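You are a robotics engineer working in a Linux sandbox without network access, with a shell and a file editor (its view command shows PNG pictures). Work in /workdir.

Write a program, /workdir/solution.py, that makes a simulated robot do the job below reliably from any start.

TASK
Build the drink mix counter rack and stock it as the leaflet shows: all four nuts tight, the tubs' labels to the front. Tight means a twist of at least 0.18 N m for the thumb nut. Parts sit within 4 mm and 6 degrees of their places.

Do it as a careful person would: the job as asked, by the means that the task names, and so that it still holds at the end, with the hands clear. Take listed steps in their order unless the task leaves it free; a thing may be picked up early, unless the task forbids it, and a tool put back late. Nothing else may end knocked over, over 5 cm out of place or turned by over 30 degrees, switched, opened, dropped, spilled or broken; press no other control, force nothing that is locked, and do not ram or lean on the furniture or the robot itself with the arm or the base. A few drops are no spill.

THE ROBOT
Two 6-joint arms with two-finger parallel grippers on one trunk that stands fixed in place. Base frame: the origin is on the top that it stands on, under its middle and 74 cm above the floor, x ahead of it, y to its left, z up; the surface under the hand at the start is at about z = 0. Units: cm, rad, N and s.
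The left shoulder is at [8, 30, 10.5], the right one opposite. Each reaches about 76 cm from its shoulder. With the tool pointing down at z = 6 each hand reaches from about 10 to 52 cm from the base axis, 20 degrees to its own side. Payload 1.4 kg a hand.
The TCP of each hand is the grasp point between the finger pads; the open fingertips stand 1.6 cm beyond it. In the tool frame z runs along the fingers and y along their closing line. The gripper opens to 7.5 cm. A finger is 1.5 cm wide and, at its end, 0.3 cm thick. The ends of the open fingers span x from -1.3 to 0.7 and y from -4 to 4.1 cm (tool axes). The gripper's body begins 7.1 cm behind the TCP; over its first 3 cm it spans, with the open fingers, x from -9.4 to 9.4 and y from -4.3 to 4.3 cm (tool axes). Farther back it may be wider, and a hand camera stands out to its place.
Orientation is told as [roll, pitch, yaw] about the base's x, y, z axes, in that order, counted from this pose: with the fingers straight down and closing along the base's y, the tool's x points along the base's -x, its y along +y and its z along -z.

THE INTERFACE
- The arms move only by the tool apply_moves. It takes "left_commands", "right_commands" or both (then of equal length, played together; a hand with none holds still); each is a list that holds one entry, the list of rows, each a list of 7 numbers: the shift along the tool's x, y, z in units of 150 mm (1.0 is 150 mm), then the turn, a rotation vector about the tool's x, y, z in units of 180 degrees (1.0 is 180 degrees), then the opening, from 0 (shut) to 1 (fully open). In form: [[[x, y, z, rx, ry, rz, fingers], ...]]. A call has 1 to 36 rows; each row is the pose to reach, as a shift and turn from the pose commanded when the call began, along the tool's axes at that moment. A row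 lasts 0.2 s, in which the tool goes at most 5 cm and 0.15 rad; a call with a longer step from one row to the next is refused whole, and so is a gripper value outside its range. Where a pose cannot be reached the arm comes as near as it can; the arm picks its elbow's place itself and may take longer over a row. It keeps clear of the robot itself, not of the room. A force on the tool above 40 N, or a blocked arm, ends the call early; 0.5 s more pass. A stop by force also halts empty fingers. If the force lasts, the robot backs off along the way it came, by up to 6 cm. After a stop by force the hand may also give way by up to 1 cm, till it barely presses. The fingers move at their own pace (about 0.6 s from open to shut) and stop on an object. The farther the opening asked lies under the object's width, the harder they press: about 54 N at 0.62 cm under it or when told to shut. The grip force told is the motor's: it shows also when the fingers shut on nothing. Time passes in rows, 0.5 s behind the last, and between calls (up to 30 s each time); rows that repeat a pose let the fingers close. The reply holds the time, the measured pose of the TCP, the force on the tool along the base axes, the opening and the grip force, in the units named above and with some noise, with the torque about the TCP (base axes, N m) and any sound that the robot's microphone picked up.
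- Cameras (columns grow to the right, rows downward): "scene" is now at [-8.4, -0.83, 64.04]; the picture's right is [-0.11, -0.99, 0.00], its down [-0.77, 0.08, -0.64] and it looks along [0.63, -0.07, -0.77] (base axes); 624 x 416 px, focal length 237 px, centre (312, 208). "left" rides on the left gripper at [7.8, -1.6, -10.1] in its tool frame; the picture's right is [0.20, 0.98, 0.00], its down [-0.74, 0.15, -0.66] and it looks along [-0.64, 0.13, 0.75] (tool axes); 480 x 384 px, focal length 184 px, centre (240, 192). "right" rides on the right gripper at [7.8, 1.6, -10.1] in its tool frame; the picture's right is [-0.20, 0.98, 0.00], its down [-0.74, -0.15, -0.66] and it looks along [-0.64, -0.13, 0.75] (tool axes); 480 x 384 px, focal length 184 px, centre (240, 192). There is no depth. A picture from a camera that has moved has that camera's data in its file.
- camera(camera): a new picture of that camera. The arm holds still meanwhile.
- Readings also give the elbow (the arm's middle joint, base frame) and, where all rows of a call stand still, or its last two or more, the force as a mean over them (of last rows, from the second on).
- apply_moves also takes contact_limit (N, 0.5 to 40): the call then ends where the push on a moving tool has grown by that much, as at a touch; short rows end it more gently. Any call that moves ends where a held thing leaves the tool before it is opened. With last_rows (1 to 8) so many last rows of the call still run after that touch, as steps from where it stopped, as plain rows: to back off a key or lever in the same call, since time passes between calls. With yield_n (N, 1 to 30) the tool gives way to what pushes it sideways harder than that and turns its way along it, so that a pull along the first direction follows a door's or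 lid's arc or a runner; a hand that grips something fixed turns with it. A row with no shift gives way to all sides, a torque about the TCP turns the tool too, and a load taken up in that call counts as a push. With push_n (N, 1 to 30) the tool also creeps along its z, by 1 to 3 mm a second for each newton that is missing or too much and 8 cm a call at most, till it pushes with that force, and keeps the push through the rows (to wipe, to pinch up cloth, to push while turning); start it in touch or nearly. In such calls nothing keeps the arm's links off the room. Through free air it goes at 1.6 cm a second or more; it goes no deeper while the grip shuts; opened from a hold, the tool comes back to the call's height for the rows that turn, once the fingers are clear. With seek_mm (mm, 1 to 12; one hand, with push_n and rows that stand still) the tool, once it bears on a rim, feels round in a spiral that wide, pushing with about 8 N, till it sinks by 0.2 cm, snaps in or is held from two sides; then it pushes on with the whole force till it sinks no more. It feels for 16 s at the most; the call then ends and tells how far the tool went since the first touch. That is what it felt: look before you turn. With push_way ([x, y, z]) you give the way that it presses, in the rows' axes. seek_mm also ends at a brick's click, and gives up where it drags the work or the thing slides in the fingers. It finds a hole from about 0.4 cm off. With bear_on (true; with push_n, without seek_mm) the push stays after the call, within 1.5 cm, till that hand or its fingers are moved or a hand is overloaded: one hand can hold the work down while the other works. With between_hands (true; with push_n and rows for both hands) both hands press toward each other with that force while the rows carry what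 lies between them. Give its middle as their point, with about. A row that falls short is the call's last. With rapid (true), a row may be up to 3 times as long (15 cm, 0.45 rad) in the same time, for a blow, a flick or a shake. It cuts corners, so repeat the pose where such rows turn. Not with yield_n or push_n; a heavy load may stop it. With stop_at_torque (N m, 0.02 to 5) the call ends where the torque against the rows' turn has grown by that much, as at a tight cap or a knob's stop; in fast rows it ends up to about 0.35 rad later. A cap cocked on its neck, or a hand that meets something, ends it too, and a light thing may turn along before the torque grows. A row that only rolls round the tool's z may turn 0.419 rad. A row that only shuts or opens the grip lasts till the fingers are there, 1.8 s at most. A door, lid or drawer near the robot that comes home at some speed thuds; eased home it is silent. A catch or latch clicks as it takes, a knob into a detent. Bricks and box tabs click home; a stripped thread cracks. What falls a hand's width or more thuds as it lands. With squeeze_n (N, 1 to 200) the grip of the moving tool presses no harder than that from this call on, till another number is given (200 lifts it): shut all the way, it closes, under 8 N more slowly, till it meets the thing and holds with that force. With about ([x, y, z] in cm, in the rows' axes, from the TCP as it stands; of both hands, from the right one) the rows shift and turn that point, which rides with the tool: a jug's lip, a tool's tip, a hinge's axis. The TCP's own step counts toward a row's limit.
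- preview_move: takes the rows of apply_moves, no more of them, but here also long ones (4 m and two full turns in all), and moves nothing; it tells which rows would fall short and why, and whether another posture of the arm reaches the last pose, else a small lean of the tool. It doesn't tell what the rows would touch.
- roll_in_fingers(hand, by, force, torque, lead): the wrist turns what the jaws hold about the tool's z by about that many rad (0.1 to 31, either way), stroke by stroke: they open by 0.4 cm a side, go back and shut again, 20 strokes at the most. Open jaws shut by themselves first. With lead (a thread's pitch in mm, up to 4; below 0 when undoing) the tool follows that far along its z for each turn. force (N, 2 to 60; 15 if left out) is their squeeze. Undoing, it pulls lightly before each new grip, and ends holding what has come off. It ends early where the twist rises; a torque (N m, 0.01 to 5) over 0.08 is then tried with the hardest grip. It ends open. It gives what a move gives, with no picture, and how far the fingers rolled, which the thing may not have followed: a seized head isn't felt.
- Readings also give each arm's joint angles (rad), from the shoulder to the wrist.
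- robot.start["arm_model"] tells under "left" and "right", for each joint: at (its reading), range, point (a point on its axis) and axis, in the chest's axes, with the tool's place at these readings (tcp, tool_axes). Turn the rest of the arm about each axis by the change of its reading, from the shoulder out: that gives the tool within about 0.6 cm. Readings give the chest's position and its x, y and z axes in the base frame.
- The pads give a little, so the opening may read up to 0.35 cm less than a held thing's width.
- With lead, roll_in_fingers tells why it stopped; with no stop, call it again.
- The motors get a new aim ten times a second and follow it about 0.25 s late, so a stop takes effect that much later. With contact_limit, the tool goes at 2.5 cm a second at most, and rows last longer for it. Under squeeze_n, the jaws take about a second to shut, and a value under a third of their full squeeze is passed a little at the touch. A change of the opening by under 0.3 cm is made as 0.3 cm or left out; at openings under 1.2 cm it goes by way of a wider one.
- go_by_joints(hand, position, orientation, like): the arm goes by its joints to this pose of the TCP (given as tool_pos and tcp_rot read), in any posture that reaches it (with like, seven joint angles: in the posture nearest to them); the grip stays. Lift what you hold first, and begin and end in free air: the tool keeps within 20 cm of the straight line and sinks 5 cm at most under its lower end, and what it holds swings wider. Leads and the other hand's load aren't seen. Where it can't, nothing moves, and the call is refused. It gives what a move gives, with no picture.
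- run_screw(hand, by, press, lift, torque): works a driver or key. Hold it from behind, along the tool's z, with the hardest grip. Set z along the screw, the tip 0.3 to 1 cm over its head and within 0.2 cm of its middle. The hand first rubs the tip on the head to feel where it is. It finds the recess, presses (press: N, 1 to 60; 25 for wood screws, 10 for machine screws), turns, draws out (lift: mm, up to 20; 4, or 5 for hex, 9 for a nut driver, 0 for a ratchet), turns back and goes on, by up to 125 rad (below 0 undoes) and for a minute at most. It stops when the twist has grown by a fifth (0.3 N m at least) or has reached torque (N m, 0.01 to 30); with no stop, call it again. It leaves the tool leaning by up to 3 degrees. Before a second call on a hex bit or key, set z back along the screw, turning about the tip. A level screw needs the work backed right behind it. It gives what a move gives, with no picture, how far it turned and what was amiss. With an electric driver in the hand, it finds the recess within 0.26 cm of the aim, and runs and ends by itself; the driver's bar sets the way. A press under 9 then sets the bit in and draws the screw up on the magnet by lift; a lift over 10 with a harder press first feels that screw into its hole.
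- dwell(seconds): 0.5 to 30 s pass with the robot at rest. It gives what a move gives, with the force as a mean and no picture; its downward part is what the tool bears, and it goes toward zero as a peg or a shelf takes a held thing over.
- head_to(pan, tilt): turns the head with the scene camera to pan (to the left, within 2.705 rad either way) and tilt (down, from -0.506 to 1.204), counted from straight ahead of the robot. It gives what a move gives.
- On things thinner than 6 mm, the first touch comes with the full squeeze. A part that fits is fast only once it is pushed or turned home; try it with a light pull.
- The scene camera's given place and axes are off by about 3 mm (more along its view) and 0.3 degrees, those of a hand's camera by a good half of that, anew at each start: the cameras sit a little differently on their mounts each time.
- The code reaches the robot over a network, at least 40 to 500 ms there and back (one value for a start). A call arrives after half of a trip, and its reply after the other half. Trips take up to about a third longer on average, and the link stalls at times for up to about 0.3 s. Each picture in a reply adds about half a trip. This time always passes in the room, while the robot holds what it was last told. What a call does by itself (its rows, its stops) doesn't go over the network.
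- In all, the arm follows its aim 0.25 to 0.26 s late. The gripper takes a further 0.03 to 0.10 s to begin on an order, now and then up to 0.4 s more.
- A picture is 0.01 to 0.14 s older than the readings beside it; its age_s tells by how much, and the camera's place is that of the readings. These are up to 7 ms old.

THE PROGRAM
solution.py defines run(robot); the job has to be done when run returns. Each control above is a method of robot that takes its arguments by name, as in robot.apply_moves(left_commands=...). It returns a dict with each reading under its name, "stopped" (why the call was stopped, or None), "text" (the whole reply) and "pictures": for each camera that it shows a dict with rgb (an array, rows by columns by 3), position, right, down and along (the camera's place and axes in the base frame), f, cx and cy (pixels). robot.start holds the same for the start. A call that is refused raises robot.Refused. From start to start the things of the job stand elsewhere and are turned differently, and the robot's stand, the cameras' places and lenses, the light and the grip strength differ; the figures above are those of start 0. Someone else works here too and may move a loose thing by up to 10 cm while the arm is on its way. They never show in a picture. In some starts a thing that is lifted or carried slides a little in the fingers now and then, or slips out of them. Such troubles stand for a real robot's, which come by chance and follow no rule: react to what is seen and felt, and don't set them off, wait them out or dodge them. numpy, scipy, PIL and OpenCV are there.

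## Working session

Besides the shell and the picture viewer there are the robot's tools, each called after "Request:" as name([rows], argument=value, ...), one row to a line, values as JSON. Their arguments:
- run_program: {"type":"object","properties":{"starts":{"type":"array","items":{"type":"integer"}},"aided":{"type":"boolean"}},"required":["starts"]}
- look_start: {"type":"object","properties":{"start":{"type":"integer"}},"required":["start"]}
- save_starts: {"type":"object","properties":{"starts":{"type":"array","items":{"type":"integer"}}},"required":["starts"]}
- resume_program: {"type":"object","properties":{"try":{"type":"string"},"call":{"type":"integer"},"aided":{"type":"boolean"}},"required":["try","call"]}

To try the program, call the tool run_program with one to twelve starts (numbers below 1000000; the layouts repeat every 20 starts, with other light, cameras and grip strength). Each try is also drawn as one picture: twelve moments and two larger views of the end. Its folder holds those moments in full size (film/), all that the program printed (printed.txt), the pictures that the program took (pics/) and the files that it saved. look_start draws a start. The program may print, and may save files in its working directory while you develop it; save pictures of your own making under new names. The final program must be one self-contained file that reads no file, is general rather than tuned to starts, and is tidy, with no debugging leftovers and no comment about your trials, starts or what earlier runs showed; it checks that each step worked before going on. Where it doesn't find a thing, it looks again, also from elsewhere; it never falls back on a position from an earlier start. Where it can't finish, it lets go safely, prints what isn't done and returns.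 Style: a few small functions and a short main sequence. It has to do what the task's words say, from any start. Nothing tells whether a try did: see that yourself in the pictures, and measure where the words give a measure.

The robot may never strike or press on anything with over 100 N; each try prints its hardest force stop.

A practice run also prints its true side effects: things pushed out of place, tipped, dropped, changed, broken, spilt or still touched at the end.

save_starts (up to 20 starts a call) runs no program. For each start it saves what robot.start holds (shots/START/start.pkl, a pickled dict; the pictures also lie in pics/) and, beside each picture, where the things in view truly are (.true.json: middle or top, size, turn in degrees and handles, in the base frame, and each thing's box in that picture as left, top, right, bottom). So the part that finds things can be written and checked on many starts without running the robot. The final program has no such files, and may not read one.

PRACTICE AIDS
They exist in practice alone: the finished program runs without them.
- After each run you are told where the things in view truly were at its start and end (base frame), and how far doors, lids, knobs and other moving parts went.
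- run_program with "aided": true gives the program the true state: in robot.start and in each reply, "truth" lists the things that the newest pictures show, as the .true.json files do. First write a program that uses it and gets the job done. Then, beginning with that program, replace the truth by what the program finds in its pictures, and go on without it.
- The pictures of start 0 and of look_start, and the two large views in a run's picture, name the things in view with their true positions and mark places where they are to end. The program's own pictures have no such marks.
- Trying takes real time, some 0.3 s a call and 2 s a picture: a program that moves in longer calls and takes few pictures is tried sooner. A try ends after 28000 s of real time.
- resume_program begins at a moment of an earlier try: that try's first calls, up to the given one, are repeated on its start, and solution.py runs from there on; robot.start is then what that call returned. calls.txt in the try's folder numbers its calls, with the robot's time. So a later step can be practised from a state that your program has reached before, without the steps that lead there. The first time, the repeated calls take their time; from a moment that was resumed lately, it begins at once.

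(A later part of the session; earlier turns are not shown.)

```bash
cd /workdir; cat src/i_nuts.py src/j_tubs.py src/k_main.py dev/x9.py; cat src/d_world.py
```

```text
# ---------------------------------------------------------------- the nuts

ON_STUD = spread((0.05, 0.05, 0.2), (1, 1, 0.1))
LOOSE_GAP, THREAD, TWIST = GRIPS["nut"].most + 0.8, 0.1, 0.36


def nut_on(world, side, level):
    foot = stud(world, side, level)[:3, 3]
    return next((t for t in world.all("nut") if t.placed and norm(t.place() - foot) < 2), None)


def set_nut(world, side, level):
    """Puts a nut over the stud."""
    def way(height, yaw):
        return shift(*stud(world, side, level)[:3, 3]) @ planar(0, 0, yaw, STUD + height)

    _, nut, arm, _, goal = pick(world, world.loose("nut"), [(way(-0.8, yaw * DEG), 0) for yaw in ALL_ROUND])
    way = functools.partial(way, yaw=yaw_of(goal))
    carry_over(world, arm, nut, lambda: way(0), 0)
    enter(world, arm, nut, way, (0, 0, 0), 0.9, 0.55)
    leave(world, arm, nut, way(-0.75), ON_STUD)


def nut_tool(foot, yaw, tips=0.65):
    """The tool round the stud with this foot, its tips that high above the shelf."""
    return touching(foot + [0, 0, SHELF_FLOOR + tips], 0, yaw / DEG, 0)


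def free_turn(world, arm, nut, foot):
    """The widest range of yaws in which the hand can work the nut on the stud with this foot."""
    yaws = arm.bearing(foot) + np.arange(-120, 121, 5) * DEG
    good = np.ones(len(yaws), bool)
    for tips in (0.65, 2.2):
        Q, room = arm.solve([nut_tool(foot, yaw, tips) for yaw in yaws])
        good &= (room > 0.02) & (world.clearance(arm, Q, LOOSE_GAP, [nut], bare=True) > 0.25)
        good &= world.gaps(arm.balls(Q, LOOSE_GAP)[:, 3:], [t for t in world.things if t.kind != "frame"]) > 0.9
    runs = np.flatnonzero(np.diff(np.r_[0, good, 0])).reshape(-1, 2)
    first, last = max(runs, key=lambda run: run[1] - run[0], default=(0, 1))
    return yaws[first], yaws[last - 1]


def stroke(arm, foot, high, low, pace):
    """Grips the nut and turns it from the high yaw to the low one, pressing lightly, then opens and goes back.
    Returns how far it turned, and whether the twist ended it."""
    arm.opening = 0
    stopped = arm.follow([arm.q, *arm.line(nut_tool(foot, low, 0.45), 1, pace)], False,
                         rapid=pace > 0.14, stop_at_torque=TWIST)
    gap, miss = arm.gap, norm(arm.pose()[:2, 3] - foot[:2])
    went = wrap(high - yaw_of(arm.pose() @ DOWN))
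    log("   stroke", round(went / DEG), stopped and stopped[:60], gap, round(miss, 2), arm.reply[arm.side + "_torque"])
    if abs(gap - GRIPS["nut"].most) > 0.4 or miss > 0.9:
        raise Trouble("the fingers lost a nut while turning it")
    arm.opening = LOOSE_GAP
    arm.follow([arm.q, *arm.line(nut_tool(foot, high), 1, 0.27)], rapid=True)
    return went, "torque" in (stopped or "")


def fit_nut(world, side, level):
    """Runs a nut down its stud, till it sits on the shelf and twice withstands the twist."""
    def foot():
        return stud(world, side, level)[:3, 3]

    def height():
        nut.loosen(spread((0.02, 0.02, 0.15), 0.1))
        if not shows(world, arm, nut):
            raise Trouble("a nut does not show on its stud")
        log("   height", round(nut.place()[2] - foot()[2] - SHELF_FLOOR, 2))
        return nut.place()[2] - foot()[2] - SHELF_FLOOR

    if not nut_on(world, side, level):
        set_nut(world, side, level)
    nut = nut_on(world, side, level)
    ranges = {arm: free_turn(world, arm, nut, foot()) for arm in world.arms}
    arm = max(ranges, key=lambda arm: np.ptp(ranges[arm]))
    low, high = ranges[arm]
    if high - low < 25 * DEG:
        raise Trouble("neither hand can turn a nut")
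    world.work_with(arm).grip(LOOSE_GAP)
    reach(world, arm, *[nut_tool(foot(), high, tips) for tips in (3, 2.3)])
    height()
    arm.settle(nut_tool(foot(), high, 2.3), 0.2)
    arm.advance(nut_tool(foot(), high))
    turns, firm = 0, 0
    while firm < 2:
        above, until = height(), turns + 1.4
        while turns < until and firm < 2:
            arm.settle(nut_tool(foot(), high), 0.35)
            near = above - (turns + 1.4 - until) * THREAD < 0.12
            went, twisted = stroke(arm, foot(), high, low, 0.1 if near or firm else 0.27)
            turns, firm = turns + max(went / (2 * np.pi), 0.05), firm + 1 if twisted and (not firm or went < 0.8) else twisted
        if turns > 11:
            raise Trouble("a nut does not come tight")
    if height() > 0.15:
        raise Trouble("a nut jams above the shelf")
    back_off(world, arm)


# ---------------------------------------------------------------- the tubs

STOCK = {"upper": "lemon", "lower": "orange"}
IN_POCKET = spread((0.1, 0.1, 0.03), (0.2, 0.2, 1))


def pocket(world, level, place):
    """The pose of a tub that stands in that pocket with its label to the front."""
    shelf = across(*[stud(world, side, level)[:3, 3] for side in (-1, 1)])
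    return shelf @ shift(place * POCKET, 0, SHELF_FLOOR)


def find_label(world, tub):
    """Looks at the tub's wall, if need be from several sides, till its turn is known well enough to plan by."""
    for facing in ((-0.9, 0, 0.4), (-0.3, 0.9, 0.4), (-0.3, -0.9, 0.4)):
        if label_doubt(tub) > 25:
            look_at(world, tub, facing)


def stock(world, level, place):
    """Sets a tub of the right flavour into that pocket, with its label to the front."""
    def way(height):
        return shift(z=height + 1.4) @ pocket(world, level, place)

    goal = pocket(world, level, place)
    tubs = world.loose("tub", STOCK[level])
    tubs = [t for t in tubs if norm(t.place() - goal[:3, 3]) < 2] or tubs
    for tub in tubs:
        find_label(world, tub)
    _, tub, arm, _, _ = pick(world, tubs, [(goal, 0)])
    carry_over(world, arm, tub, lambda: way(0), 0)
    enter(world, arm, tub, way, (0, 0, 0), 0.9)
    arm.settle(way(-1.1) @ inv(tub.mean), 0.15)
    arm.advance(way(-1.6) @ inv(tub.mean))
    leave(world, arm, tub, tub.pose(), IN_POCKET)
    log("   tub  ", offset(tub, pocket(world, level, place)) / spread(1, 1), label_doubt(tub))
    if label_doubt(tub) > 4:
        inspect(world, tub)
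        log("   tub  ", offset(tub, pocket(world, level, place)) / spread(1, 1), label_doubt(tub))
    check_place(tub, pocket(world, level, place))


# ---------------------------------------------------------------- the job

def recover(world):
    """Frees the hands after a trouble, and finds what they have lost. Frames and the sign stay in the hand."""
    lost = []
    for arm in world.arms:
        held = next(iter(world.load(arm)), None)
        if held and holds_it(arm, held):
            if world.clearance(arm, arm.q)[0] < 1:
                arm.slide(shift(z=3) @ arm.pose(), 0.6)
            continue
        if held:
            held.attach(None)
            held.missing = True
            lost.append(held)
        if arm.opening == 0:
            arm.grip(arm.gap + 1)
        if world.clearance(arm, arm.q)[0] < 1:
            back_off(world, arm)
    for thing in world.things:
        if isinstance(thing.parent, Arm) and thing.kind in LOOSE:
            move_on_table(world, best_plan(world, thing, free_spots(world, thing, [thing.parent])))
    for thing in world.things:
        if thing.missing:
            find_again(world, thing)


def attempt(world, step, *arguments):
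    """Does the step; after a trouble it clears up and tries anew."""
    for world.troubles in range(7):
        try:
            if world.troubles:
                recover(world)
            return step(world, *arguments)
        except (Trouble, world.robot.Refused) as trouble:
            last = trouble
            log("TROUBLE", step.__name__, trouble)
    raise Trouble(last)
def dare(w, step, *a):
    try:
        attempt(w, step, *a)
    except Exception:
        print("FAILED", step.__name__, a); log("FAILED", step.__name__, a)
        traceback.print_exc(file=sys.stdout, limit=-2); checkpoint(w, 'fail')
        STATE["fails"] = STATE.get("fails", 0) + 1
        if STATE["fails"] > 3 or step.__name__ in ("set_base", "fit_frame", "fit_shelf"): raise SystemError


def run(robot):
    w = World(Spy(robot))
    try:
        look_around(w); checkpoint(w, 'look')
        dare(w, set_base); checkpoint(w, 'base')
        for side in (1, -1): dare(w, fit_frame, side)
        for level in STEPS: dare(w, fit_shelf, level)
        checkpoint(w, 'shelves')
        for level in STEPS:
            for side in (1, -1):
                dare(w, fit_nut, side, level)
        checkpoint(w, 'nuts')
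        dare(w, fit_sign); checkpoint(w, 'sign')
        STATE["rec"] = 1
        for level in STOCK:
            for place in (0, 1, -1): dare(w, stock, level, place)
        checkpoint(w, 'tubs')
        for arm in w.arms: w.park(arm)
    except SystemError:
        pass
    except Exception:
        traceback.print_exc(file=sys.stdout, limit=-3); checkpoint(w, 'fail')


# ---------------------------------------------------------------- the scene

ON_TABLE = spread((0.5, 0.5, 0.03), (0.1, 0.1, 2))
TUMBLED = spread(0.6, 9)
SLIDING = spread((0.6, 0.05, 1.0), (1.2, 7, 1.2))
JOINT_LEVERS = np.array([35, 35, 25, 18, 18, 8])
TRUNK = 4.0
POLE = Shape(rounds=[(0.5, 0, 4.8, 0, 2.5), (0, 0, 3.5, 0, 65)])
ARM_PLATE = Shape([[(-3.7, 3.7), (-10.2, 10.2), (0, 0.6)]], rounds=[(0, 0, 8, 0, 9)])


class World:
    """The robot, the parts that have been found, and what else stands in the way."""

    def __init__(self, robot):
        self.robot, self.belief = robot, Belief()
        self.head = Head(self.belief)
        self.arms = self.left, self.right = [Arm(robot, self.belief, side) for side in ("left", "right")]
        self.things, self.right_end, self.left_end, self.troubles = [], -60, 58, 0
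        self.fixtures = [(POLE, np.eye(4))] + [(ARM_PLATE, shift(*arm.pivots[0, :2])) for arm in self.arms]

    def add(self, kind, local, sigma=ON_TABLE, parent=None, flavour=None):
        self.things.append(Thing(self.belief, kind, local, sigma, parent, flavour))
        return self.things[-1]

    def all(self, kind, flavour=None):
        return [t for t in self.things if t.kind == kind and flavour in (None, t.flavour)]

    def loose(self, kind, flavour=None):
        return [t for t in self.all(kind, flavour) if not t.placed]

    def other(self, arm):
        return self.left if arm is self.right else self.right

    def solids(self, without=()):
        return [(t.shape, t.pose()) for t in self.things if t not in without and not t.lost]

    def view(self, owner):
        return owner.view(self.robot.camera(camera=owner.side)["pictures"][owner.side])

    def balls_in(self, view):
        return np.concatenate([arm.balls(arm.q, arm.gap)[0, :LIMBS - 4 if arm is view.owner else None]
                               for arm in self.arms])

    def sight(self, view):
        """A function that makes a thing's Sighting in this view."""
        balls = self.balls_in(view)
        return lambda thing: Sighting(view, thing, self.solids(), balls)

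    def study(self, view, wanted=()):
        """Fits first the things that are well known, then each of the others, and those that have shifted."""
        sight, things = self.sight(view), [t for t in self.things if not t.lost]
        sure = [t for t in things if t not in wanted and t.doubt() < 0.45] or things
        seen = fit(self.belief, sight, sure)
        for thing in [*wanted, *[t for t in things if t not in wanted]]:
            if thing not in sure:
                seen |= fit(self.belief, sight, [thing])
            if thing in seen and isinstance(thing.parent, Arm):
                seen |= self.second_guess(sight, seen[thing], SLIDING, 0.08)
            elif thing in seen and not seen[thing].fits and (thing in wanted or seen[thing].plain()):
                seen |= self.second_guess(sight, seen[thing], thing.play, 0.2)
        for thing, sighting in seen.items():
            thing.confirmed |= sighting.quality > 0.7 and sighting.plain()
            if thing.kind == "tub" and sighting.fits:
                read_label(self, view, thing)
        return seen

    def second_guess(self, sight, sighting, sigma, better):
        """Takes it that the part has shifted by about sigma, if it then fits the picture that much better."""
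        thing, cov = sighting.thing, self.belief.cov.copy()
        if sighting.quality + better < 0.97:
            thing.loosen(sigma)
            again = fit(self.belief, sight, [thing], max(0.65, sighting.quality + better))
            if again and again[thing].fits:
                return again
        self.belief.cov = cov
        return {}

    def load(self, arm):
        return [t for t in self.things if t.rides_on(arm) and not t.lost]

    def gaps(self, balls, without=(), cap=8.0):
        """For each row of balls, its least distance from the parts and fixtures, up to the cap."""
        solids, flat = self.solids(without) + self.fixtures, balls.reshape(-1, 4)
        least = np.full(len(flat), cap)
        apart = cdist([carry(T, shape.centre) for shape, T in solids], flat[:, :3]) - flat[:, 3]
        for (shape, T), distances in zip(solids, apart):
            near = np.flatnonzero(distances < cap + shape.radius)
            if len(near):
                least[near] = np.minimum(least[near], shape.distance(carry(inv(T), flat[near, :3])) - flat[near, 3])
        return least.reshape(balls.shape[:2]).min(1)

    def clearance(self, arm, Q, gap=None, without=(), bare=False, cap=8.0):
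        """For each row of angles, how near the arm comes to anything; if bare, without its load and the other arm."""
        load, other = self.load(arm), self.other(arm)
        whole = arm.balls(Q, arm.gap if gap is None else gap)
        balls, T = whole[:, 3:], arm.poses(Q)
        as_read = balls[..., :2] + (arm.nominal(Q) - T)[:, None, :2, 3]
        least = np.minimum((np.hypot(*as_read.T) - balls.T[3]).min(0) - TRUNK,
                           ball_gaps(whole[:, LIMBS - 3::2], whole[:, :5]) - 2.6)
        if load and not bare:
            points = np.concatenate([carry(t.mean, t.shape.points) for t in load])
            points = np.pad(points @ T[:, :3, :3].transpose(0, 2, 1) + T[:, None, :3, 3], ((0, 0), (0, 0), (0, 1)))
            balls, least = np.concatenate([balls, points], 1), np.minimum(least, ball_gaps(points, whole[:, :7]))
        if not bare:
            others = other.balls(other.q, other.gap)
            others = np.concatenate([others[:, :LIMBS], others[:, LIMBS::2]], 1)
            least = np.minimum(least, ball_gaps(np.concatenate([balls[:, :LIMBS], balls[:, LIMBS::3]], 1), others) - 1.5)
        least = np.minimum(least, (balls[..., 2] - balls[..., 3]).min(1) + 0.1)
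        return np.minimum(least, self.gaps(balls, [*without, *load], cap))

    def route(self, arm, goal, margin):
        """The corners of a way to these motor angles, round everything that is in the way."""
        def clearance(Q):
            return np.minimum(self.clearance(arm, Q, cap=margin), 60 * arm.room(Q) + margin)

        def samples():
            scatter = RANDOM.normal((0, -0.1, 0, -0.05, 0, 0), (0.35, 0.35, 0.35, 0.4, 0.3, 0.6), (3000, 6))
            nodes = between_rows(arm.q, goal, RANDOM.random(3000)) + scatter * RANDOM.uniform(0.3, 1.5, (3000, 1))
            nodes = np.concatenate([arm.raised(arm.q), arm.raised(goal), nodes])
            T = arm.nominal(nodes)
            return nodes[(arm.room(nodes) > 0.02) & (T[:, 2, 3] < 48) & (T[:, 2, 2] < 0)]

        return WayFinder(arm.q, goal, JOINT_LEVERS, clearance, margin).find(samples)

    def go(self, arm, goals, margin=2.8):
        """Goes to the first of these sets of motor angles to which there is a way."""
        for _ in range(3):
            corners = next((way for goal in goals if (way := self.route(arm, goal, margin)) is not None), None)
            if corners is None:
                raise Trouble(f"the {arm.side} arm finds no free way")
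            stopped = arm.travel(corners[1:], 3 if self.load(arm) else 3.8)
            if stopped != OUT_OF_REACH:
                break
        if stopped:
            raise Trouble(f"the {arm.side} arm was stopped on its way: {stopped}")

    def park(self, arm):
        """Swings the arm aside; if the other one shuts it in, that one first."""
        if not arm.is_parked():
            try:
                self.go(arm, arm.solve(arm.parked())[0], 3)
            except Trouble:
                for arm in (self.other(arm), arm):
                    self.go(arm, arm.solve(arm.parked())[0], 2)

    def work_with(self, arm):
        self.park(self.other(arm))
        return arm

    def block(self, box, T=np.eye(4)):
        self.fixtures.append((Shape([box], spacing=20), T))


def ball_gaps(some, others):
    """For each row, the least distance between two sets of balls."""
    a, b = np.float32(some[..., :3]), np.float32(others[..., :3]).transpose(0, 2, 1)
    squares = (a * a).sum(2, keepdims=True) + (b * b).sum(1, keepdims=True) - 2 * a @ b
    return ((np.sqrt(abs(squares)) - np.float32(others[:, None, :, 3])).min(2) - some[..., 3]).min(1)


def between_rows(start, end, parts):
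    return start + np.outer(parts, end - start)


class WayFinder:
    """Grows a tree of straight ways from either end till the two meet, asking for less room the longer it takes."""
    STEP, BATCH, ROUNDS = 1.5, 30, 36

    def __init__(self, start, goal, weights, clearance, margin):
        self.ends, self.weights, self.clearance, self.margin = np.array([start, goal]), weights, clearance, margin
        self.at_ends = np.minimum(clearance(self.ends), margin) - 0.1

    def lengths(self, some, others):
        return cdist(some * self.weights, others * self.weights) + 1e-6

    def safety(self, points):
        """1 where the margin is kept, or as much of it as a near end allows; less where it is not."""
        gaps = self.clearance(points)
        gained = (gaps[:, None] - self.at_ends) / (0.12 * self.lengths(points, self.ends))
        return np.minimum(1, np.maximum(gaps / self.margin, gained.max(1)))

    def safety_along(self, a, b):
        return self.safety(np.linspace(a, b, int(norm((b - a) * self.weights) / self.STEP) + 3)[1:])

    def grow(self, tree, targets, least, steps):
        """Lengthens the ways of the tree that end nearest to the targets, toward them. Returns the new ways."""
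        stems = [tree[k] for k in self.lengths(targets, np.array([way[-1] for way in tree])).argmin(1)]
        points, going = np.array([way[-1] for way in stems]), np.arange(len(targets))
        for _ in range(steps):
            rest = targets[going] - points[going]
            length = norm(rest * self.weights, axis=1) + 1e-9
            ahead = points[going] + rest * np.minimum(1, self.STEP / length)[:, None]
            safe = self.safety(ahead) >= least
            points[going[safe]] = ahead[safe]
            going = going[safe & (length > self.STEP)]
            if not len(going):
                break
        ways = [[*stem, point] if (point != stem[-1]).any() else stem for stem, point in zip(stems, points)]
        tree += ways
        return ways

    def shorten(self, way, least):
        """Leaves out corners where that makes the way shorter and no less safe."""
        way = np.array(way)
        costs = self.lengths(way, way) + 6
        for a, b in itertools.combinations(range(len(way)), 2):
            safety = self.safety_along(way[a], way[b])
            costs[a, b] = costs[b, a] = costs[a, b] + 15 * (1 - safety).sum() + 500 * (safety.min() < 0.9 * least)
        previous, kept = dijkstra(costs, indices=len(way) - 1, return_predecessors=True)[1], [0]
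        while kept[-1] != len(way) - 1:
            kept.append(previous[kept[-1]])
        return way[kept]

    def find(self, samples):
        """The corners of a way, or None. samples() gives the points that the trees grow toward."""
        if self.safety_along(*self.ends).min() == 1:
            return self.ends
        trees, samples = [[[end]] for end in self.ends], samples()
        for k, side in itertools.product(range(self.ROUNDS), (0, 1)):
            least = max(0.3, 1 - k / 24)
            targets = samples.take(range(k * self.BATCH, (k + 1) * self.BATCH), 0, mode="wrap")
            grown = self.grow(trees[side], targets, least, 14)
            met = self.grow(trees[1 - side], np.array([way[-1] for way in grown]), least, 200)
            ways = [a + b[-2::-1] for a, b in zip(grown, met) if np.allclose(a[-1], b[-1])]
            if ways:
                way = min(ways, key=lambda way: norm(np.diff(way, axis=0) * self.weights, axis=1).sum())
                return self.shorten(way[::1 - 2 * side], least)
        return None
```

```bash
cd /workdir; cat src/c_arm.py; cat dev/dev.py
```

```text
# ---------------------------------------------------------------- the arms

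JOINTS = [0, 1, 3, 4, 5, 6]
FRICTION = np.array([0.2, 0.45, 0.35, 0.25, 0.3, 0.25]) * DEG
FULL_GAP, TIP, LIMBS = 7.5, 1.6, 14
OUT_OF_REACH = "out of reach"
FINGER_HULL = np.array([(x, y, TIP + 0.05) for x in (-0.6, 0.6) for y in (0, 0.3)]
                       + [(x, y, z) for x, z in ((0.8, -6), (0.8, -7), (-8, -6), (-8, -7)) for y in (0, 2.2)])
BODY_HULL = np.array([(x, y, z) for x in (-10.3, 0.9) for y in (-5.8, 5.8) for z in (-6.3, -10)] + [(2, 0, -12.5)])
# A finger is a blade that widens toward the tool's -x. Rows of balls: z, their centres' ends in x, count, radius.
FINGER_BALLS = np.array([(x, 0.7 * r - 0.05, z, r) for z, ends, count, r in (
    (1.27, (-0.3, 0.3), 2, 0.33), (0.45, (-1, 0.3), 3, 0.42), (-0.6, (-1.8, 0.2), 3, 0.55), (-1.8, (-2.7, 0), 3, 0.7),
    (-3.3, (-4, -0.2), 3, 0.95), (-5.1, (-6.2, -0.5), 4, 1.2), (-6.6, (-9.2, -0.6), 5, 1.3))
    for x in np.linspace(*ends, count)])
BODY_BALLS = np.array([(x, y, -8.6, 1.7) for x in (-8.6, -6, -3.4, -0.8) for y in (-2.7, 0, 2.7)]
                      + [(-4.4, 0, z, 3.1) for z in (-11, -14, -17)] + [(-8.7, 0, -10.8, 1.8)]
                      + [(x, 0, -11.7, 1.3) for x in (0, 2, 4, 6)])


class Arm:
    """An arm's kinematics, its calibration and its moves.

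    The calibration is: the twists of its foot and of its camera's mount, and for each joint an offset, sag by
    gravity's torque, play taken up by gravity, play taken up by the last motion, and a passing remainder.
    """
    FOOT, MOUNT, TERMS, PASSING = slice(0, 6), slice(6, 12), slice(12, 42), slice(36, 42)
    REMAINDER = np.array([0.06, 0.04, 0.04, 0.08, 0.08, 0.1]) * DEG

    def __init__(self, robot, belief, side):
        self.robot, self.belief, self.side, self.sign = robot, belief, side, 1 if side == "left" else -1
        start = robot.start
        model, chest = start["arm_model"][side], pose(np.array(start["chest axes"]).T, start["chest position"])
        self.home, self.limits = np.array(model["at"])[JOINTS], np.array(model["range"])[JOINTS]
        self.pivots = carry(chest, model["point"])[JOINTS]
        self.axes = np.array(model["axis"])[JOINTS] @ chest[:3, :3].T
        self.axes /= norm(self.axes, axis=1)[:, None]
        self.screws = np.zeros((6, 4, 4))
        for screw, axis, pivot in zip(self.screws, self.axes, self.pivots):
            screw[:3, :3], screw[:3, 3] = cross_matrix(axis), np.cross(pivot, axis)
        self.tool = chest @ pose(Rotation.from_matrix(np.array(model["tool_axes"]).T).as_matrix(), model["tcp"])
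        self.lens = Lens(start["pictures"][side])
        self.mount = inv(self.read_pose(start)) @ given_pose(start["pictures"][side])
        self.mean = np.zeros(42)
        self.slots = belief.join(self, np.r_[
            spread((1.2, 0.8, 0.5), (0.6, 0.8, 0.3)), spread(0.18, 0.2), np.array([1, 1, 1.2, 2.5, 2, 4]) * DEG,
            np.array([0, 0.1, 0.15, 0.8, 1, 0]) * DEG, np.array([0, 0, 0, 0.15, 0.15, 0]) * DEG,
            np.array([0.1, 0.02, 0.02, 0.03, 0.04, 0.06]) * DEG, self.REMAINDER])
        self.q, self.lead, self.drift, self.friction = self.home, np.zeros(6), np.zeros(6), FRICTION
        self.opening, self.held = FULL_GAP, None
        self.read(start)

    # kinematics

    def links(self, Q):
        """For each row of joint angles, how each link has moved from home."""
        angle = (np.atleast_2d(Q) - self.home)[..., None, None]
        moves = np.eye(4) + np.sin(angle) * self.screws + (1 - np.cos(angle)) * (self.screws @ self.screws)
        for k in range(1, 6):
            moves[:, k] = moves[:, k - 1] @ moves[:, k]
        return moves

    def nominal(self, Q):
        return self.links(Q)[:, 5] @ self.tool

    def joint_lines(self, moves):
        turned = moves[..., :3, :3]
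        return ((turned @ self.pivots[..., None])[..., 0] + moves[..., :3, 3], (turned @ self.axes[..., None])[..., 0])

    def error_terms(self, Q, drift=0.0):
        """What the joints' five kinds of error are proportional to."""
        moves = self.links(Q)
        points, axes = self.joint_lines(moves)
        masses = np.stack([(points[:, 1] + points[:, 2]) / 2, (points[:, 2] + points[:, 3]) / 2, points[:, 3],
                           points[:, 4], (moves[:, 5] @ self.tool @ [0, 0, -10, 1])[:, :3]], 1)
        borne = np.triu(np.ones((6, 5)), -1) * [1.3, 1.0, 0.4, 0.4, 0.7]
        levers = borne @ masses - borne.sum(1)[:, None] * points
        torque = (np.cross(levers, [0, 0, -0.098]) * axes).sum(2)
        ones = np.ones_like(torque)
        return np.stack([ones, torque, np.tanh(torque / 0.1), ones * drift, ones], 1)

    def joint_errors(self, Q, drift=0.0):
        return (self.error_terms(Q, drift) * self.mean[self.TERMS].reshape(5, 6)).sum(1)

    def foot(self):
        at = shift(*self.pivots[0])
        return at @ from_twist(self.mean[self.FOOT]) @ inv(at)

    def true_links(self, Q, drift=0.0):
        return self.foot() @ self.links(Q + self.joint_errors(Q, drift))

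    def poses(self, Q, drift=0.0):
        return self.true_links(np.atleast_2d(Q), drift)[:, 5] @ self.tool

    def pose(self):
        return self.poses(self.q, self.drift)[0]

    def jacobian(self):
        J = np.zeros((6, 42))
        points, axes = self.joint_lines(self.true_links(self.q, self.drift))
        by_joint = np.r_[np.cross(points[0], axes[0]).T, axes[0].T]
        J[:, self.FOOT] = adjoint(self.foot() @ shift(*self.pivots[0]))
        J[:, self.TERMS] = np.tile(by_joint, 5) * self.error_terms(self.q, self.drift).ravel()
        whole = np.zeros((6, len(self.belief.cov)))
        whole[:, self.slots] = J
        return whole

    def true_mount(self):
        return self.mount @ from_twist(self.mean[self.MOUNT])

    def camera_pose(self):
        return self.pose() @ self.true_mount()

    def camera_jacobian(self):
        J = self.jacobian()
        J[:, self.slots[self.MOUNT]] = adjoint(self.camera_pose())
        return J

    def nudge(self, change):
        self.mean = self.mean + change

    def solve_nominal(self, targets, seed=None):
        """Joint angles for the nominal arm, and whether they reach the targets."""
        if seed is None:
            wrist = targets[:, :2, 3] - 17 * targets[:, :2, 2] - self.pivots[0, :2]
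            bearing = np.arctan2(wrist[:, 1], wrist[:, 0])
            Q = np.tile([0, 0.3, 1.5, 1.0, np.pi / 2, 0], (len(targets), 1))
            Q[:, 0] = bearing * self.axes[0, 2]
            Q[:, 5] = wrap(np.arctan2(-targets[:, 0, 1], targets[:, 1, 1]) - bearing) * self.sign
        else:
            Q = np.tile(seed, (len(targets), 1))
        for _ in range(18):
            moves = self.links(Q)
            T, (points, axes) = moves[:, 5] @ self.tool, self.joint_lines(moves)
            miss = np.c_[targets[:, :3, 3] - T[:, :3, 3],
                         15 * Rotation.from_matrix(targets[:, :3, :3] @ T[:, :3, :3].transpose(0, 2, 1)).as_rotvec()]
            if abs(miss).max() < 1e-4:
                break
            J = np.concatenate([np.cross(axes, T[:, None, :3, 3] - points), 15 * axes], 2)
            step = np.linalg.solve(J @ J.transpose(0, 2, 1) + 0.05 * np.eye(6), J @ miss[..., None])[..., 0]
            Q = Q + step / np.maximum(1, abs(step).max(1, keepdims=True) / 0.5)
        return wrap(Q), abs(miss).max(1) < 0.02

    def solve(self, targets, seed=None):
        """Motor angles for true tool poses, and each one's room to the joints' ends (below 0: out of reach)."""
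        Q, reached = self.solve_nominal(inv(self.foot()) @ np.reshape(targets, (-1, 4, 4)), seed)
        Q = Q - self.joint_errors(Q - self.joint_errors(Q))
        return Q, np.where(reached, self.room(Q), -1)

    def room(self, Q):
        """How far the joints are from their ends, and from postures that are stretched or lean back too far."""
        Q = np.atleast_2d(Q)
        low, high = self.limits.T + [[0, 0, 0.5, 0, 0.42, 0], [0, 0, 0, 0, -0.42, 0]]
        wrist = self.joint_lines(self.links(Q * [0, 1, 1, 1, 1, 1]))[0][:, 3, 0] - self.pivots[0, 0]
        return np.minimum(np.minimum(Q - low, high - Q).min(1), wrist / 20)

    def bearing(self, place):
        return np.arctan2(place[1] - self.pivots[0, 1], place[0] - self.pivots[0, 0])

    def lifted(self, T, up, tip):
        """The tool pose raised by `up` and tipped away from the shoulder, which gives the wrist more room."""
        bearing = turn(z=self.bearing(T[:3, 3]))
        return shift(*T[:3, 3] + [0, 0, up]) @ bearing @ turn(y=-tip) @ inv(bearing) @ pose(T[:3, :3])

    def raised(self, q):
        """Some motor angles that lift the hand from these."""
        T = self.poses(q)[0]
        Q, room = self.solve([self.lifted(T, up, tip * up) for up in (3, 6, 10, 15) for tip in (0, 0.02, 0.045)], q)
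        return Q[room > 0]

    def parked(self):
        return self.ahead(self.sign * 97 * DEG, 42, 29, 55 * DEG)

    def is_parked(self):
        return self.miss(self.parked()) < 8

    def ahead(self, bearing, reach, height, pitch):
        """A pose in the arm's own plane."""
        place = self.pivots[0, :2] + reach * np.array([np.cos(bearing), np.sin(bearing)])
        return pointing((*place, height), bearing, pitch)

    def balls(self, Q, gap):
        """Balls (x, y, z, radius) that stand for the arm, for each row of angles. The fingers' come last."""
        moves = self.true_links(np.atleast_2d(Q))
        points, axes = self.joint_lines(moves)
        shoulder, elbow, wrist, motor = points[:, 1], points[:, 2], points[:, 3], points[:, 4]
        forearm = elbow + moves[:, 2, :3, :3] @ self.forearm_offset()
        limbs = [(shoulder + t * (elbow - shoulder), 4.2) for t in (0, 0.25, 0.5, 0.75)] + [(elbow, 5.5)]
        limbs += [(forearm + t * (wrist - forearm), 4.0) for t in (0, 0.2, 0.4, 0.6, 0.8, 1)]
        out = axes[:, 4] * self.sign
        limbs += [(motor + 0.5 * out, 3.3), (motor + 2.8 * out, 3.8), ((motor + wrist) / 2 + 1.7 * out, 2.7)]
        fingers = FINGER_BALLS + [0, gap / 2, 0, 0]
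        hand = np.r_[BODY_BALLS, [(*carry(self.mount, (0, 0, -1.2)), 1.9)], fingers, fingers * [1, -1, 1, 1]]
        T = moves[:, 5] @ self.tool
        centres = np.concatenate([np.stack([p for p, _ in limbs], 1),
                                  hand[:, :3] @ T[:, :3, :3].transpose(0, 2, 1) + T[:, None, :3, 3]], 1)
        radii = np.r_[[r for _, r in limbs], hand[:, 3]]
        return np.concatenate([centres, np.broadcast_to(radii[:, None], (len(T), len(radii), 1))], 2)

    def forearm_offset(self):
        """The forearm begins 6 cm beside the elbow's axis."""
        along = self.pivots[3] - self.pivots[2]
        return carry(turn(*self.axes[2] * -76 * DEG), 6 * along / norm(along))

    def hulls(self, gap):
        """The gripper as its own camera sees it."""
        finger = FINGER_HULL + [0, gap / 2, 0]
        return [carry(inv(self.true_mount()), hull) for hull in (finger, finger * [1, -1, 1], BODY_HULL)]

    def view(self, picture):
        self.note_pose(given_pose(picture) @ inv(self.mount), self.q)
        return View(picture, self, self.hulls(self.gap))

    # readings

    def read_pose(self, reply):
        axes = Rotation.from_euler("xyz", reply[self.side + "_tcp_rot"]).as_matrix()
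        return pose(axes, reply[self.side + "_tool_pos"]) @ DOWN

    def read(self, reply):
        self.reply, self.gap = reply, reply[self.side + "_finger_gap"]
        self.note_pose(self.read_pose(reply), np.array(reply[self.side + "_joint angles"])[JOINTS])

    def note_pose(self, T, seed):
        q = self.solve_nominal(T[None], seed)[0][0]
        went, self.q = q - self.q, q
        self.lead = self.lead - went
        self.drift = np.clip(self.drift + went / (0.1 * DEG), -1, 1)
        keep = np.exp(-0.02 - abs(went).max() / 0.1)
        self.mean = np.r_[self.mean[:36], self.mean[self.PASSING] * keep]
        self.belief.loosen(self.slots[self.PASSING], self.REMAINDER * np.sqrt(1 - keep ** 2), keep)

    # moves

    def rows(self, aims):
        origin = inv(self.nominal(self.q + self.lead)[0])
        return [[*map(float, to_twist(origin @ T) / ([15] * 3 + [np.pi] * 3)), self.opening / FULL_GAP]
                for T in self.nominal(aims)]

    def send(self, aims, **options):
        return move({self: aims}, **options)

    def follow(self, path, free=True, **options):
        """Goes through the motor angles of the path, a row each, leading each joint by its friction."""
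        aims, start, last, lead = [], self.q, self.q, self.lead
        for q in path:
            going = abs(q - last) > 0.025 * DEG
            lead = np.where(going, np.sign(q - last) * self.friction, lead)
            last = np.where(going, q, last)
            aims.append(last + lead)
        for rows in np.array_split(np.array(aims), (len(aims) + 29) // 30):
            stopped = self.send(rows, **options)
            if stopped:
                return stopped
        if free:
            behind = np.clip(np.sign(lead) * (last - self.q), -0.5 * DEG, 0.5 * DEG) * (abs(last - start) > DEG)
            self.lead, self.friction = lead, np.clip(self.friction + 0.08 * behind, 0.1 * DEG, 1.0 * DEG)
        return None

    def travel(self, corners, speed):
        """Goes along straight lines in joint space at `speed` cm a row, gently stopping at each corner."""
        path = []
        for start, end in zip([self.q, *corners], corners):
            T = self.nominal(np.linspace(start, end, 30))
            turns = (Rotation.from_matrix(T[:-1, :3, :3]).inv() * Rotation.from_matrix(T[1:, :3, :3])).magnitude()
            effort = np.r_[0, np.cumsum(np.maximum(norm(np.diff(T[:, :3, 3], axis=0), axis=1) / speed, turns / 0.115))]
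            count = int(effort[-1]) + 3
            pace = np.minimum(1, np.minimum(np.arange(1, count + 1), np.arange(count, 0, -1)) / 2.5)
            parts = np.interp(np.cumsum(pace) / pace.sum() * effort[-1], effort, np.linspace(0, 1, 30))
            path += [*(start + np.outer(parts, end - start)), end]
        return self.follow(path)

    def along(self, poses):
        """Motor angles for a chain of true poses that begins near the present one."""
        Q, room = self.solve(np.r_[[self.pose()], poses], None if len(poses) > 12 else self.q)
        if room[-1] < -0.03:
            raise Trouble(f"the {self.side} hand cannot reach that far")
        return Q[1:] + (self.q - Q[0])

    def line(self, target, step=1.0, turn_step=0.1):
        """Motor angles along the straight way to a true pose."""
        here = self.pose()
        way = to_twist(inv(here) @ target)
        count = int(max(norm(way[:3]) / step, norm(way[3:]) / turn_step)) + 1
        return self.along([between(here, target, k / count) for k in range(1, count + 1)])

    def slide(self, target, step=1.0, **options):
        stopped = self.follow(self.line(target, step), **options)
        if stopped:
            raise Trouble(f"the {self.side} hand was stopped: {stopped}")

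    def advance(self, target):
        """Goes slowly toward a pose that may be blocked. The soft joints keep the push gentle."""
        self.slide(target, 0.4, free=False)

    def miss(self, target, lever=8.0):
        way = to_twist(inv(self.pose()) @ target)
        return np.hypot(norm(way[:3]), lever * norm(way[3:]))

    def settle(self, target, within=0.06, lever=8.0):
        """Corrects the pose till it is that near to the target, or three times."""
        for _ in range(3):
            if self.miss(target, lever) > within:
                self.slide(target)

    def grip(self, gap, force=200):
        self.opening = min(gap, FULL_GAP)
        self.send([self.q + self.lead], squeeze_n=force)


def move(aims, **options):
    """One call in which each arm gets a row for each of its sets of angles. Returns why it was stopped, or None."""
    jump = max(abs(rows[0] - arm.q - arm.lead).max() for arm, rows in aims.items())
    aims = {arm: np.r_[np.linspace(arm.q + arm.lead, rows[0], int(jump / 0.03) + 2)[1:-1][:36 - len(rows)], rows]
            if jump > 0.05 else np.array(rows) for arm, rows in aims.items()}
    robot, short = next(iter(aims)).robot, False
    reply = robot.apply_moves(**{arm.side + "_commands": [arm.rows(rows)] for arm, rows in aims.items()}, **options)
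    for arm, rows in aims.items():
        arm.lead = rows[-1] - arm.q
        arm.read(reply)
        if reply["stopped"] or "push_n" in options or OUT_OF_REACH in reply["text"]:
            short |= abs(arm.lead).max() > 3 * DEG
            arm.lead = np.zeros(6)
    return reply["stopped"] or (OUT_OF_REACH if short and OUT_OF_REACH in reply["text"] else None)


# ================================================================ DEV
import time, pickle, os
KINDS = {"counter rack base": "base", "side frame": "frame", "header sign": "sign", "small shelf": "shelf",
         "thumb nut": "nut", "lemon drink mix tub": "tub", "orange drink mix tub": "tub", "frame holder": "holder"}
np.set_printoptions(precision=2, suppress=True, linewidth=170)


def truth_list(truth):
    out = []
    for e in truth:
        k = KINDS.get(e["name"])
        if k:
            c = np.array(e["centre"], float)
            T = planar(c[0], c[1], e["yaw"] * DEG, c[2] - e["size"][2] / 2)
            out.append((k, e["name"].split()[0] if k == "tub" else None, T, e))
    return out


def overlay(view, seen, name, scale=2, gamma=0.7):
    im = cv2.resize((255 * (view.rgb[:, :, ::-1] / 255.) ** gamma).astype(np.uint8), None, fx=scale, fy=scale, interpolation=cv2.INTER_CUBIC)
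    for t, s in seen.items():
        s.update()
        col = (0, 255, 0) if s.fits else (0, 0, 255)
        for p, d in zip(s.pixels, s.tangents):
            a, b = ((p + 0.5 + k * d * 0.6) * scale - 0.5 for k in (-1, 1))
            cv2.line(im, tuple(np.rint(a * 16).astype(int)), tuple(np.rint(b * 16).astype(int)), col, 1, cv2.LINE_AA, 4)
    cs, _ = cv2.findContours(np.uint8(~view.free), cv2.RETR_LIST, cv2.CHAIN_APPROX_SIMPLE)
    cv2.polylines(im, [c * scale for c in cs], True, (255, 0, 255), 1)
    cv2.imwrite(name, im)
    return im


import sys, types, traceback
_mod = sys.modules.setdefault("soldev", types.ModuleType("soldev"))
for _c in (World, Belief, Thing, Head, Arm, Lens, Shape):
    _c.__module__ = "soldev"; setattr(_mod, _c.__name__, _c)
LOG = open("dev.txt", "w") if os.path.basename(os.getcwd())[:1].isdigit() else open(os.devnull, "w")
STATE = dict(calls=0, pics=0, world=None, t=0, truth=None)


def log(*a):
    print(f"[{STATE['calls']} {STATE['t']:.0f}s]", *a, file=LOG, flush=True)


class Spy:
    def __init__(self, robot):
        self._r, self.start, self.Refused = robot, robot.start, robot.Refused

    def __getattr__(self, name):
        if name.startswith("_"): raise AttributeError(name)
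        def call(**k):
            r = getattr(self._r, name)(**k)
            STATE["calls"] += 1
            STATE["t"] = r.get("t", STATE["t"])
            if r.get("truth"): STATE["truth"] = r["truth"]
            side = "left" if "left_commands" in k or k.get("hand") == "left" else "right"
            opts = {a: b for a, b in k.items() if "commands" not in a}
            if "out of reach" in r.get("text", "") or r.get("stopped") or name == "roll_in_fingers" or "push_n" in k or "sound" in r.get("text", "").lower():
                log("  CALL", name, opts, r.get("stopped"), r.get(side + "_ft_force"), r.get(side + "_torque"), r.get(side + "_finger_gap"),
                    {a: b for a, b in r.items() if not a.startswith(("left", "right", "chest", "head", "truth", "text", "pictures", "stopped", "taken")) and a != "t"})
                if "out of reach" in r.get("text", "") or r.get("stopped") or name == "roll_in_fingers" or "seek_mm" in k:
                    log("  TEXT", " | ".join(l for l in r.get("text", "").split("\n") if not l.startswith(("left_", "right_", "chest", "head", "t:", "right joints", "left joints", "stops so")) or "reach" in l)[:700])
            return r
        return call


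def errors(world, things):
    """Estimate minus truth, against the base where there is one."""
    if not STATE["truth"]: return ""
    TL, out = truth_list(STATE["truth"]), []
    for t in things:
        c = [(norm(np.array(e["centre"]) - carry(t.pose(), (0, 0, e["size"][2] / 2))), i) for i, (k, fl, T, e) in enumerate(TL) if k == t.kind]
        if c:
            e = TL[min(c)[1]][3]
            d = carry(t.pose(), (0, 0, e["size"][2] / 2)) - e["centre"]
            out.append(f"{t.kind}{d} y{wrap(yaw_of(t.pose()) - e['yaw'] * DEG) / DEG:.0f} t{lean_of(t.pose()) / DEG:.1f}/{e.get('tilt')}")
    return " ".join(out)


_study = World.study
def study(self, view, wanted=()):
    c0 = view.owner.camera_pose()
    seen = _study(self, view, wanted)
    e = to_twist(inv(c0) @ view.owner.camera_pose())
    STATE["pics"] += 1
    overlay(view, seen, f"o{STATE['pics']:03d}.jpg")
    pickle.dump(dict(rgb=view.rgb, cam=view.owner.camera_pose(), f=view.focal, c=view.centre, free=view.free, truth=STATE["truth"],
                     things=[(t.kind, t.flavour, t.pose(), t.placed) for t in self.things]), open(f"r{STATE['pics']:03d}.pkl", "wb")) if STATE.get("rec") else 0
    tot = sum(s.count for s in seen.values()) or 1
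    log(f"  o{STATE['pics']} {view.owner.side} d{norm(e[:3]):.2f},{norm(e[3:]) / DEG:.2f} fit {sum(s.count for s in seen.values() if s.fits)}/{tot}",
        " ".join(f"{t.kind}:{seen[t].count}:{seen[t].quality:.2f}" for t in seen if t in wanted or not seen[t].fits and seen[t].count > 45),
        errors(self, [*wanted, *self.all("base")]) if wanted else "")
    return seen
World.study = study


MOVES = open("moves.txt", "w") if LOG.name == "dev.txt" else LOG
_move = move
def move(aims, **options):
    r = _move(aims, **options)
    for self, rows in aims.items():
        want = self.poses(rows[-1])[0]
        T, k = self.pose(), self.side
        print(f"[{STATE['calls']} {STATE['t']:.0f}s] {k[0]} n{len(rows)} at{T[:3, 3]} tilt{lean_of(T @ DOWN) / DEG:.1f} cmd-meas{want[:3, 3] - T[:3, 3]} dq{np.round((rows[-1] - self.q) / DEG, 1)} F{self.reply[k + '_ft_force']} T{self.reply[k + '_torque']} gap{self.gap}",
              *options.values(), "STOP" if r else "", file=MOVES, flush=True)
    return r


def traced(name):
    f = globals()[name]
    def g(*a, **k):
        log(name, *[x.side if isinstance(x, Arm) else f"{x}@{x.place()}" if isinstance(x, Thing) else x for x in [b for y in a for b in (y[1:3] if isinstance(y, Plan) else [y])] if isinstance(x, (Arm, Thing, str, int))])
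        r = f(*a, **k)
        if isinstance(r, np.ndarray) and r.size < 7 or isinstance(r, (bool, float)): log("  ->", r)
        return r
    g.__name__ = name
    globals()[name] = g


def checkpoint(world, name):
    robot = world.robot
    for o in (world, *world.arms): o.robot = None
    pickle.dump((world, STATE, robot.start["head pan, tilt"]), open(f"state_{name}.pkl", "wb"))
    for o in (world, *world.arms): o.robot = robot
    log("CHECKPOINT", name); print("checkpoint", name, STATE["calls"], STATE["t"])


def restore(robot, path):
    world, state, pan = pickle.load(open(path, "rb"))
    STATE.update(state)
    spy = Spy(robot); spy.start = {**robot.start, "head pan, tilt": pan}
    for o in (world, *world.arms): o.robot = spy
    for t in world.things: t.shape = SHAPES[t.kind]; t.clues = getattr(t, 'clues', 0.0); t.confirmed = getattr(t, 'confirmed', True)
    world.troubles = 0
    for a in world.arms: a.friction = getattr(a, 'friction', FRICTION)
    world.fixtures = [(Shape(np.stack([s.low, s.high], 2), s.rounds, spacing=20), T) for s, T in world.fixtures]
    world.fixtures[1:3] = [(ARM_PLATE, T) for _, T in world.fixtures[1:3]]
    if "t" in robot.start and "left_tool_pos" in robot.start:
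        for a in world.arms:
            lead = a.lead; a.read(robot.start); a.lead = lead
    return world


for _n in "close_in let_go move_on_table find_again search drag choose_site calibrate sweep carry_over enter fit_frame fit_shelf set_nut fit_nut look_at inspect fit_sign stock recover search_near".split():
    if _n in globals(): traced(_n)
```

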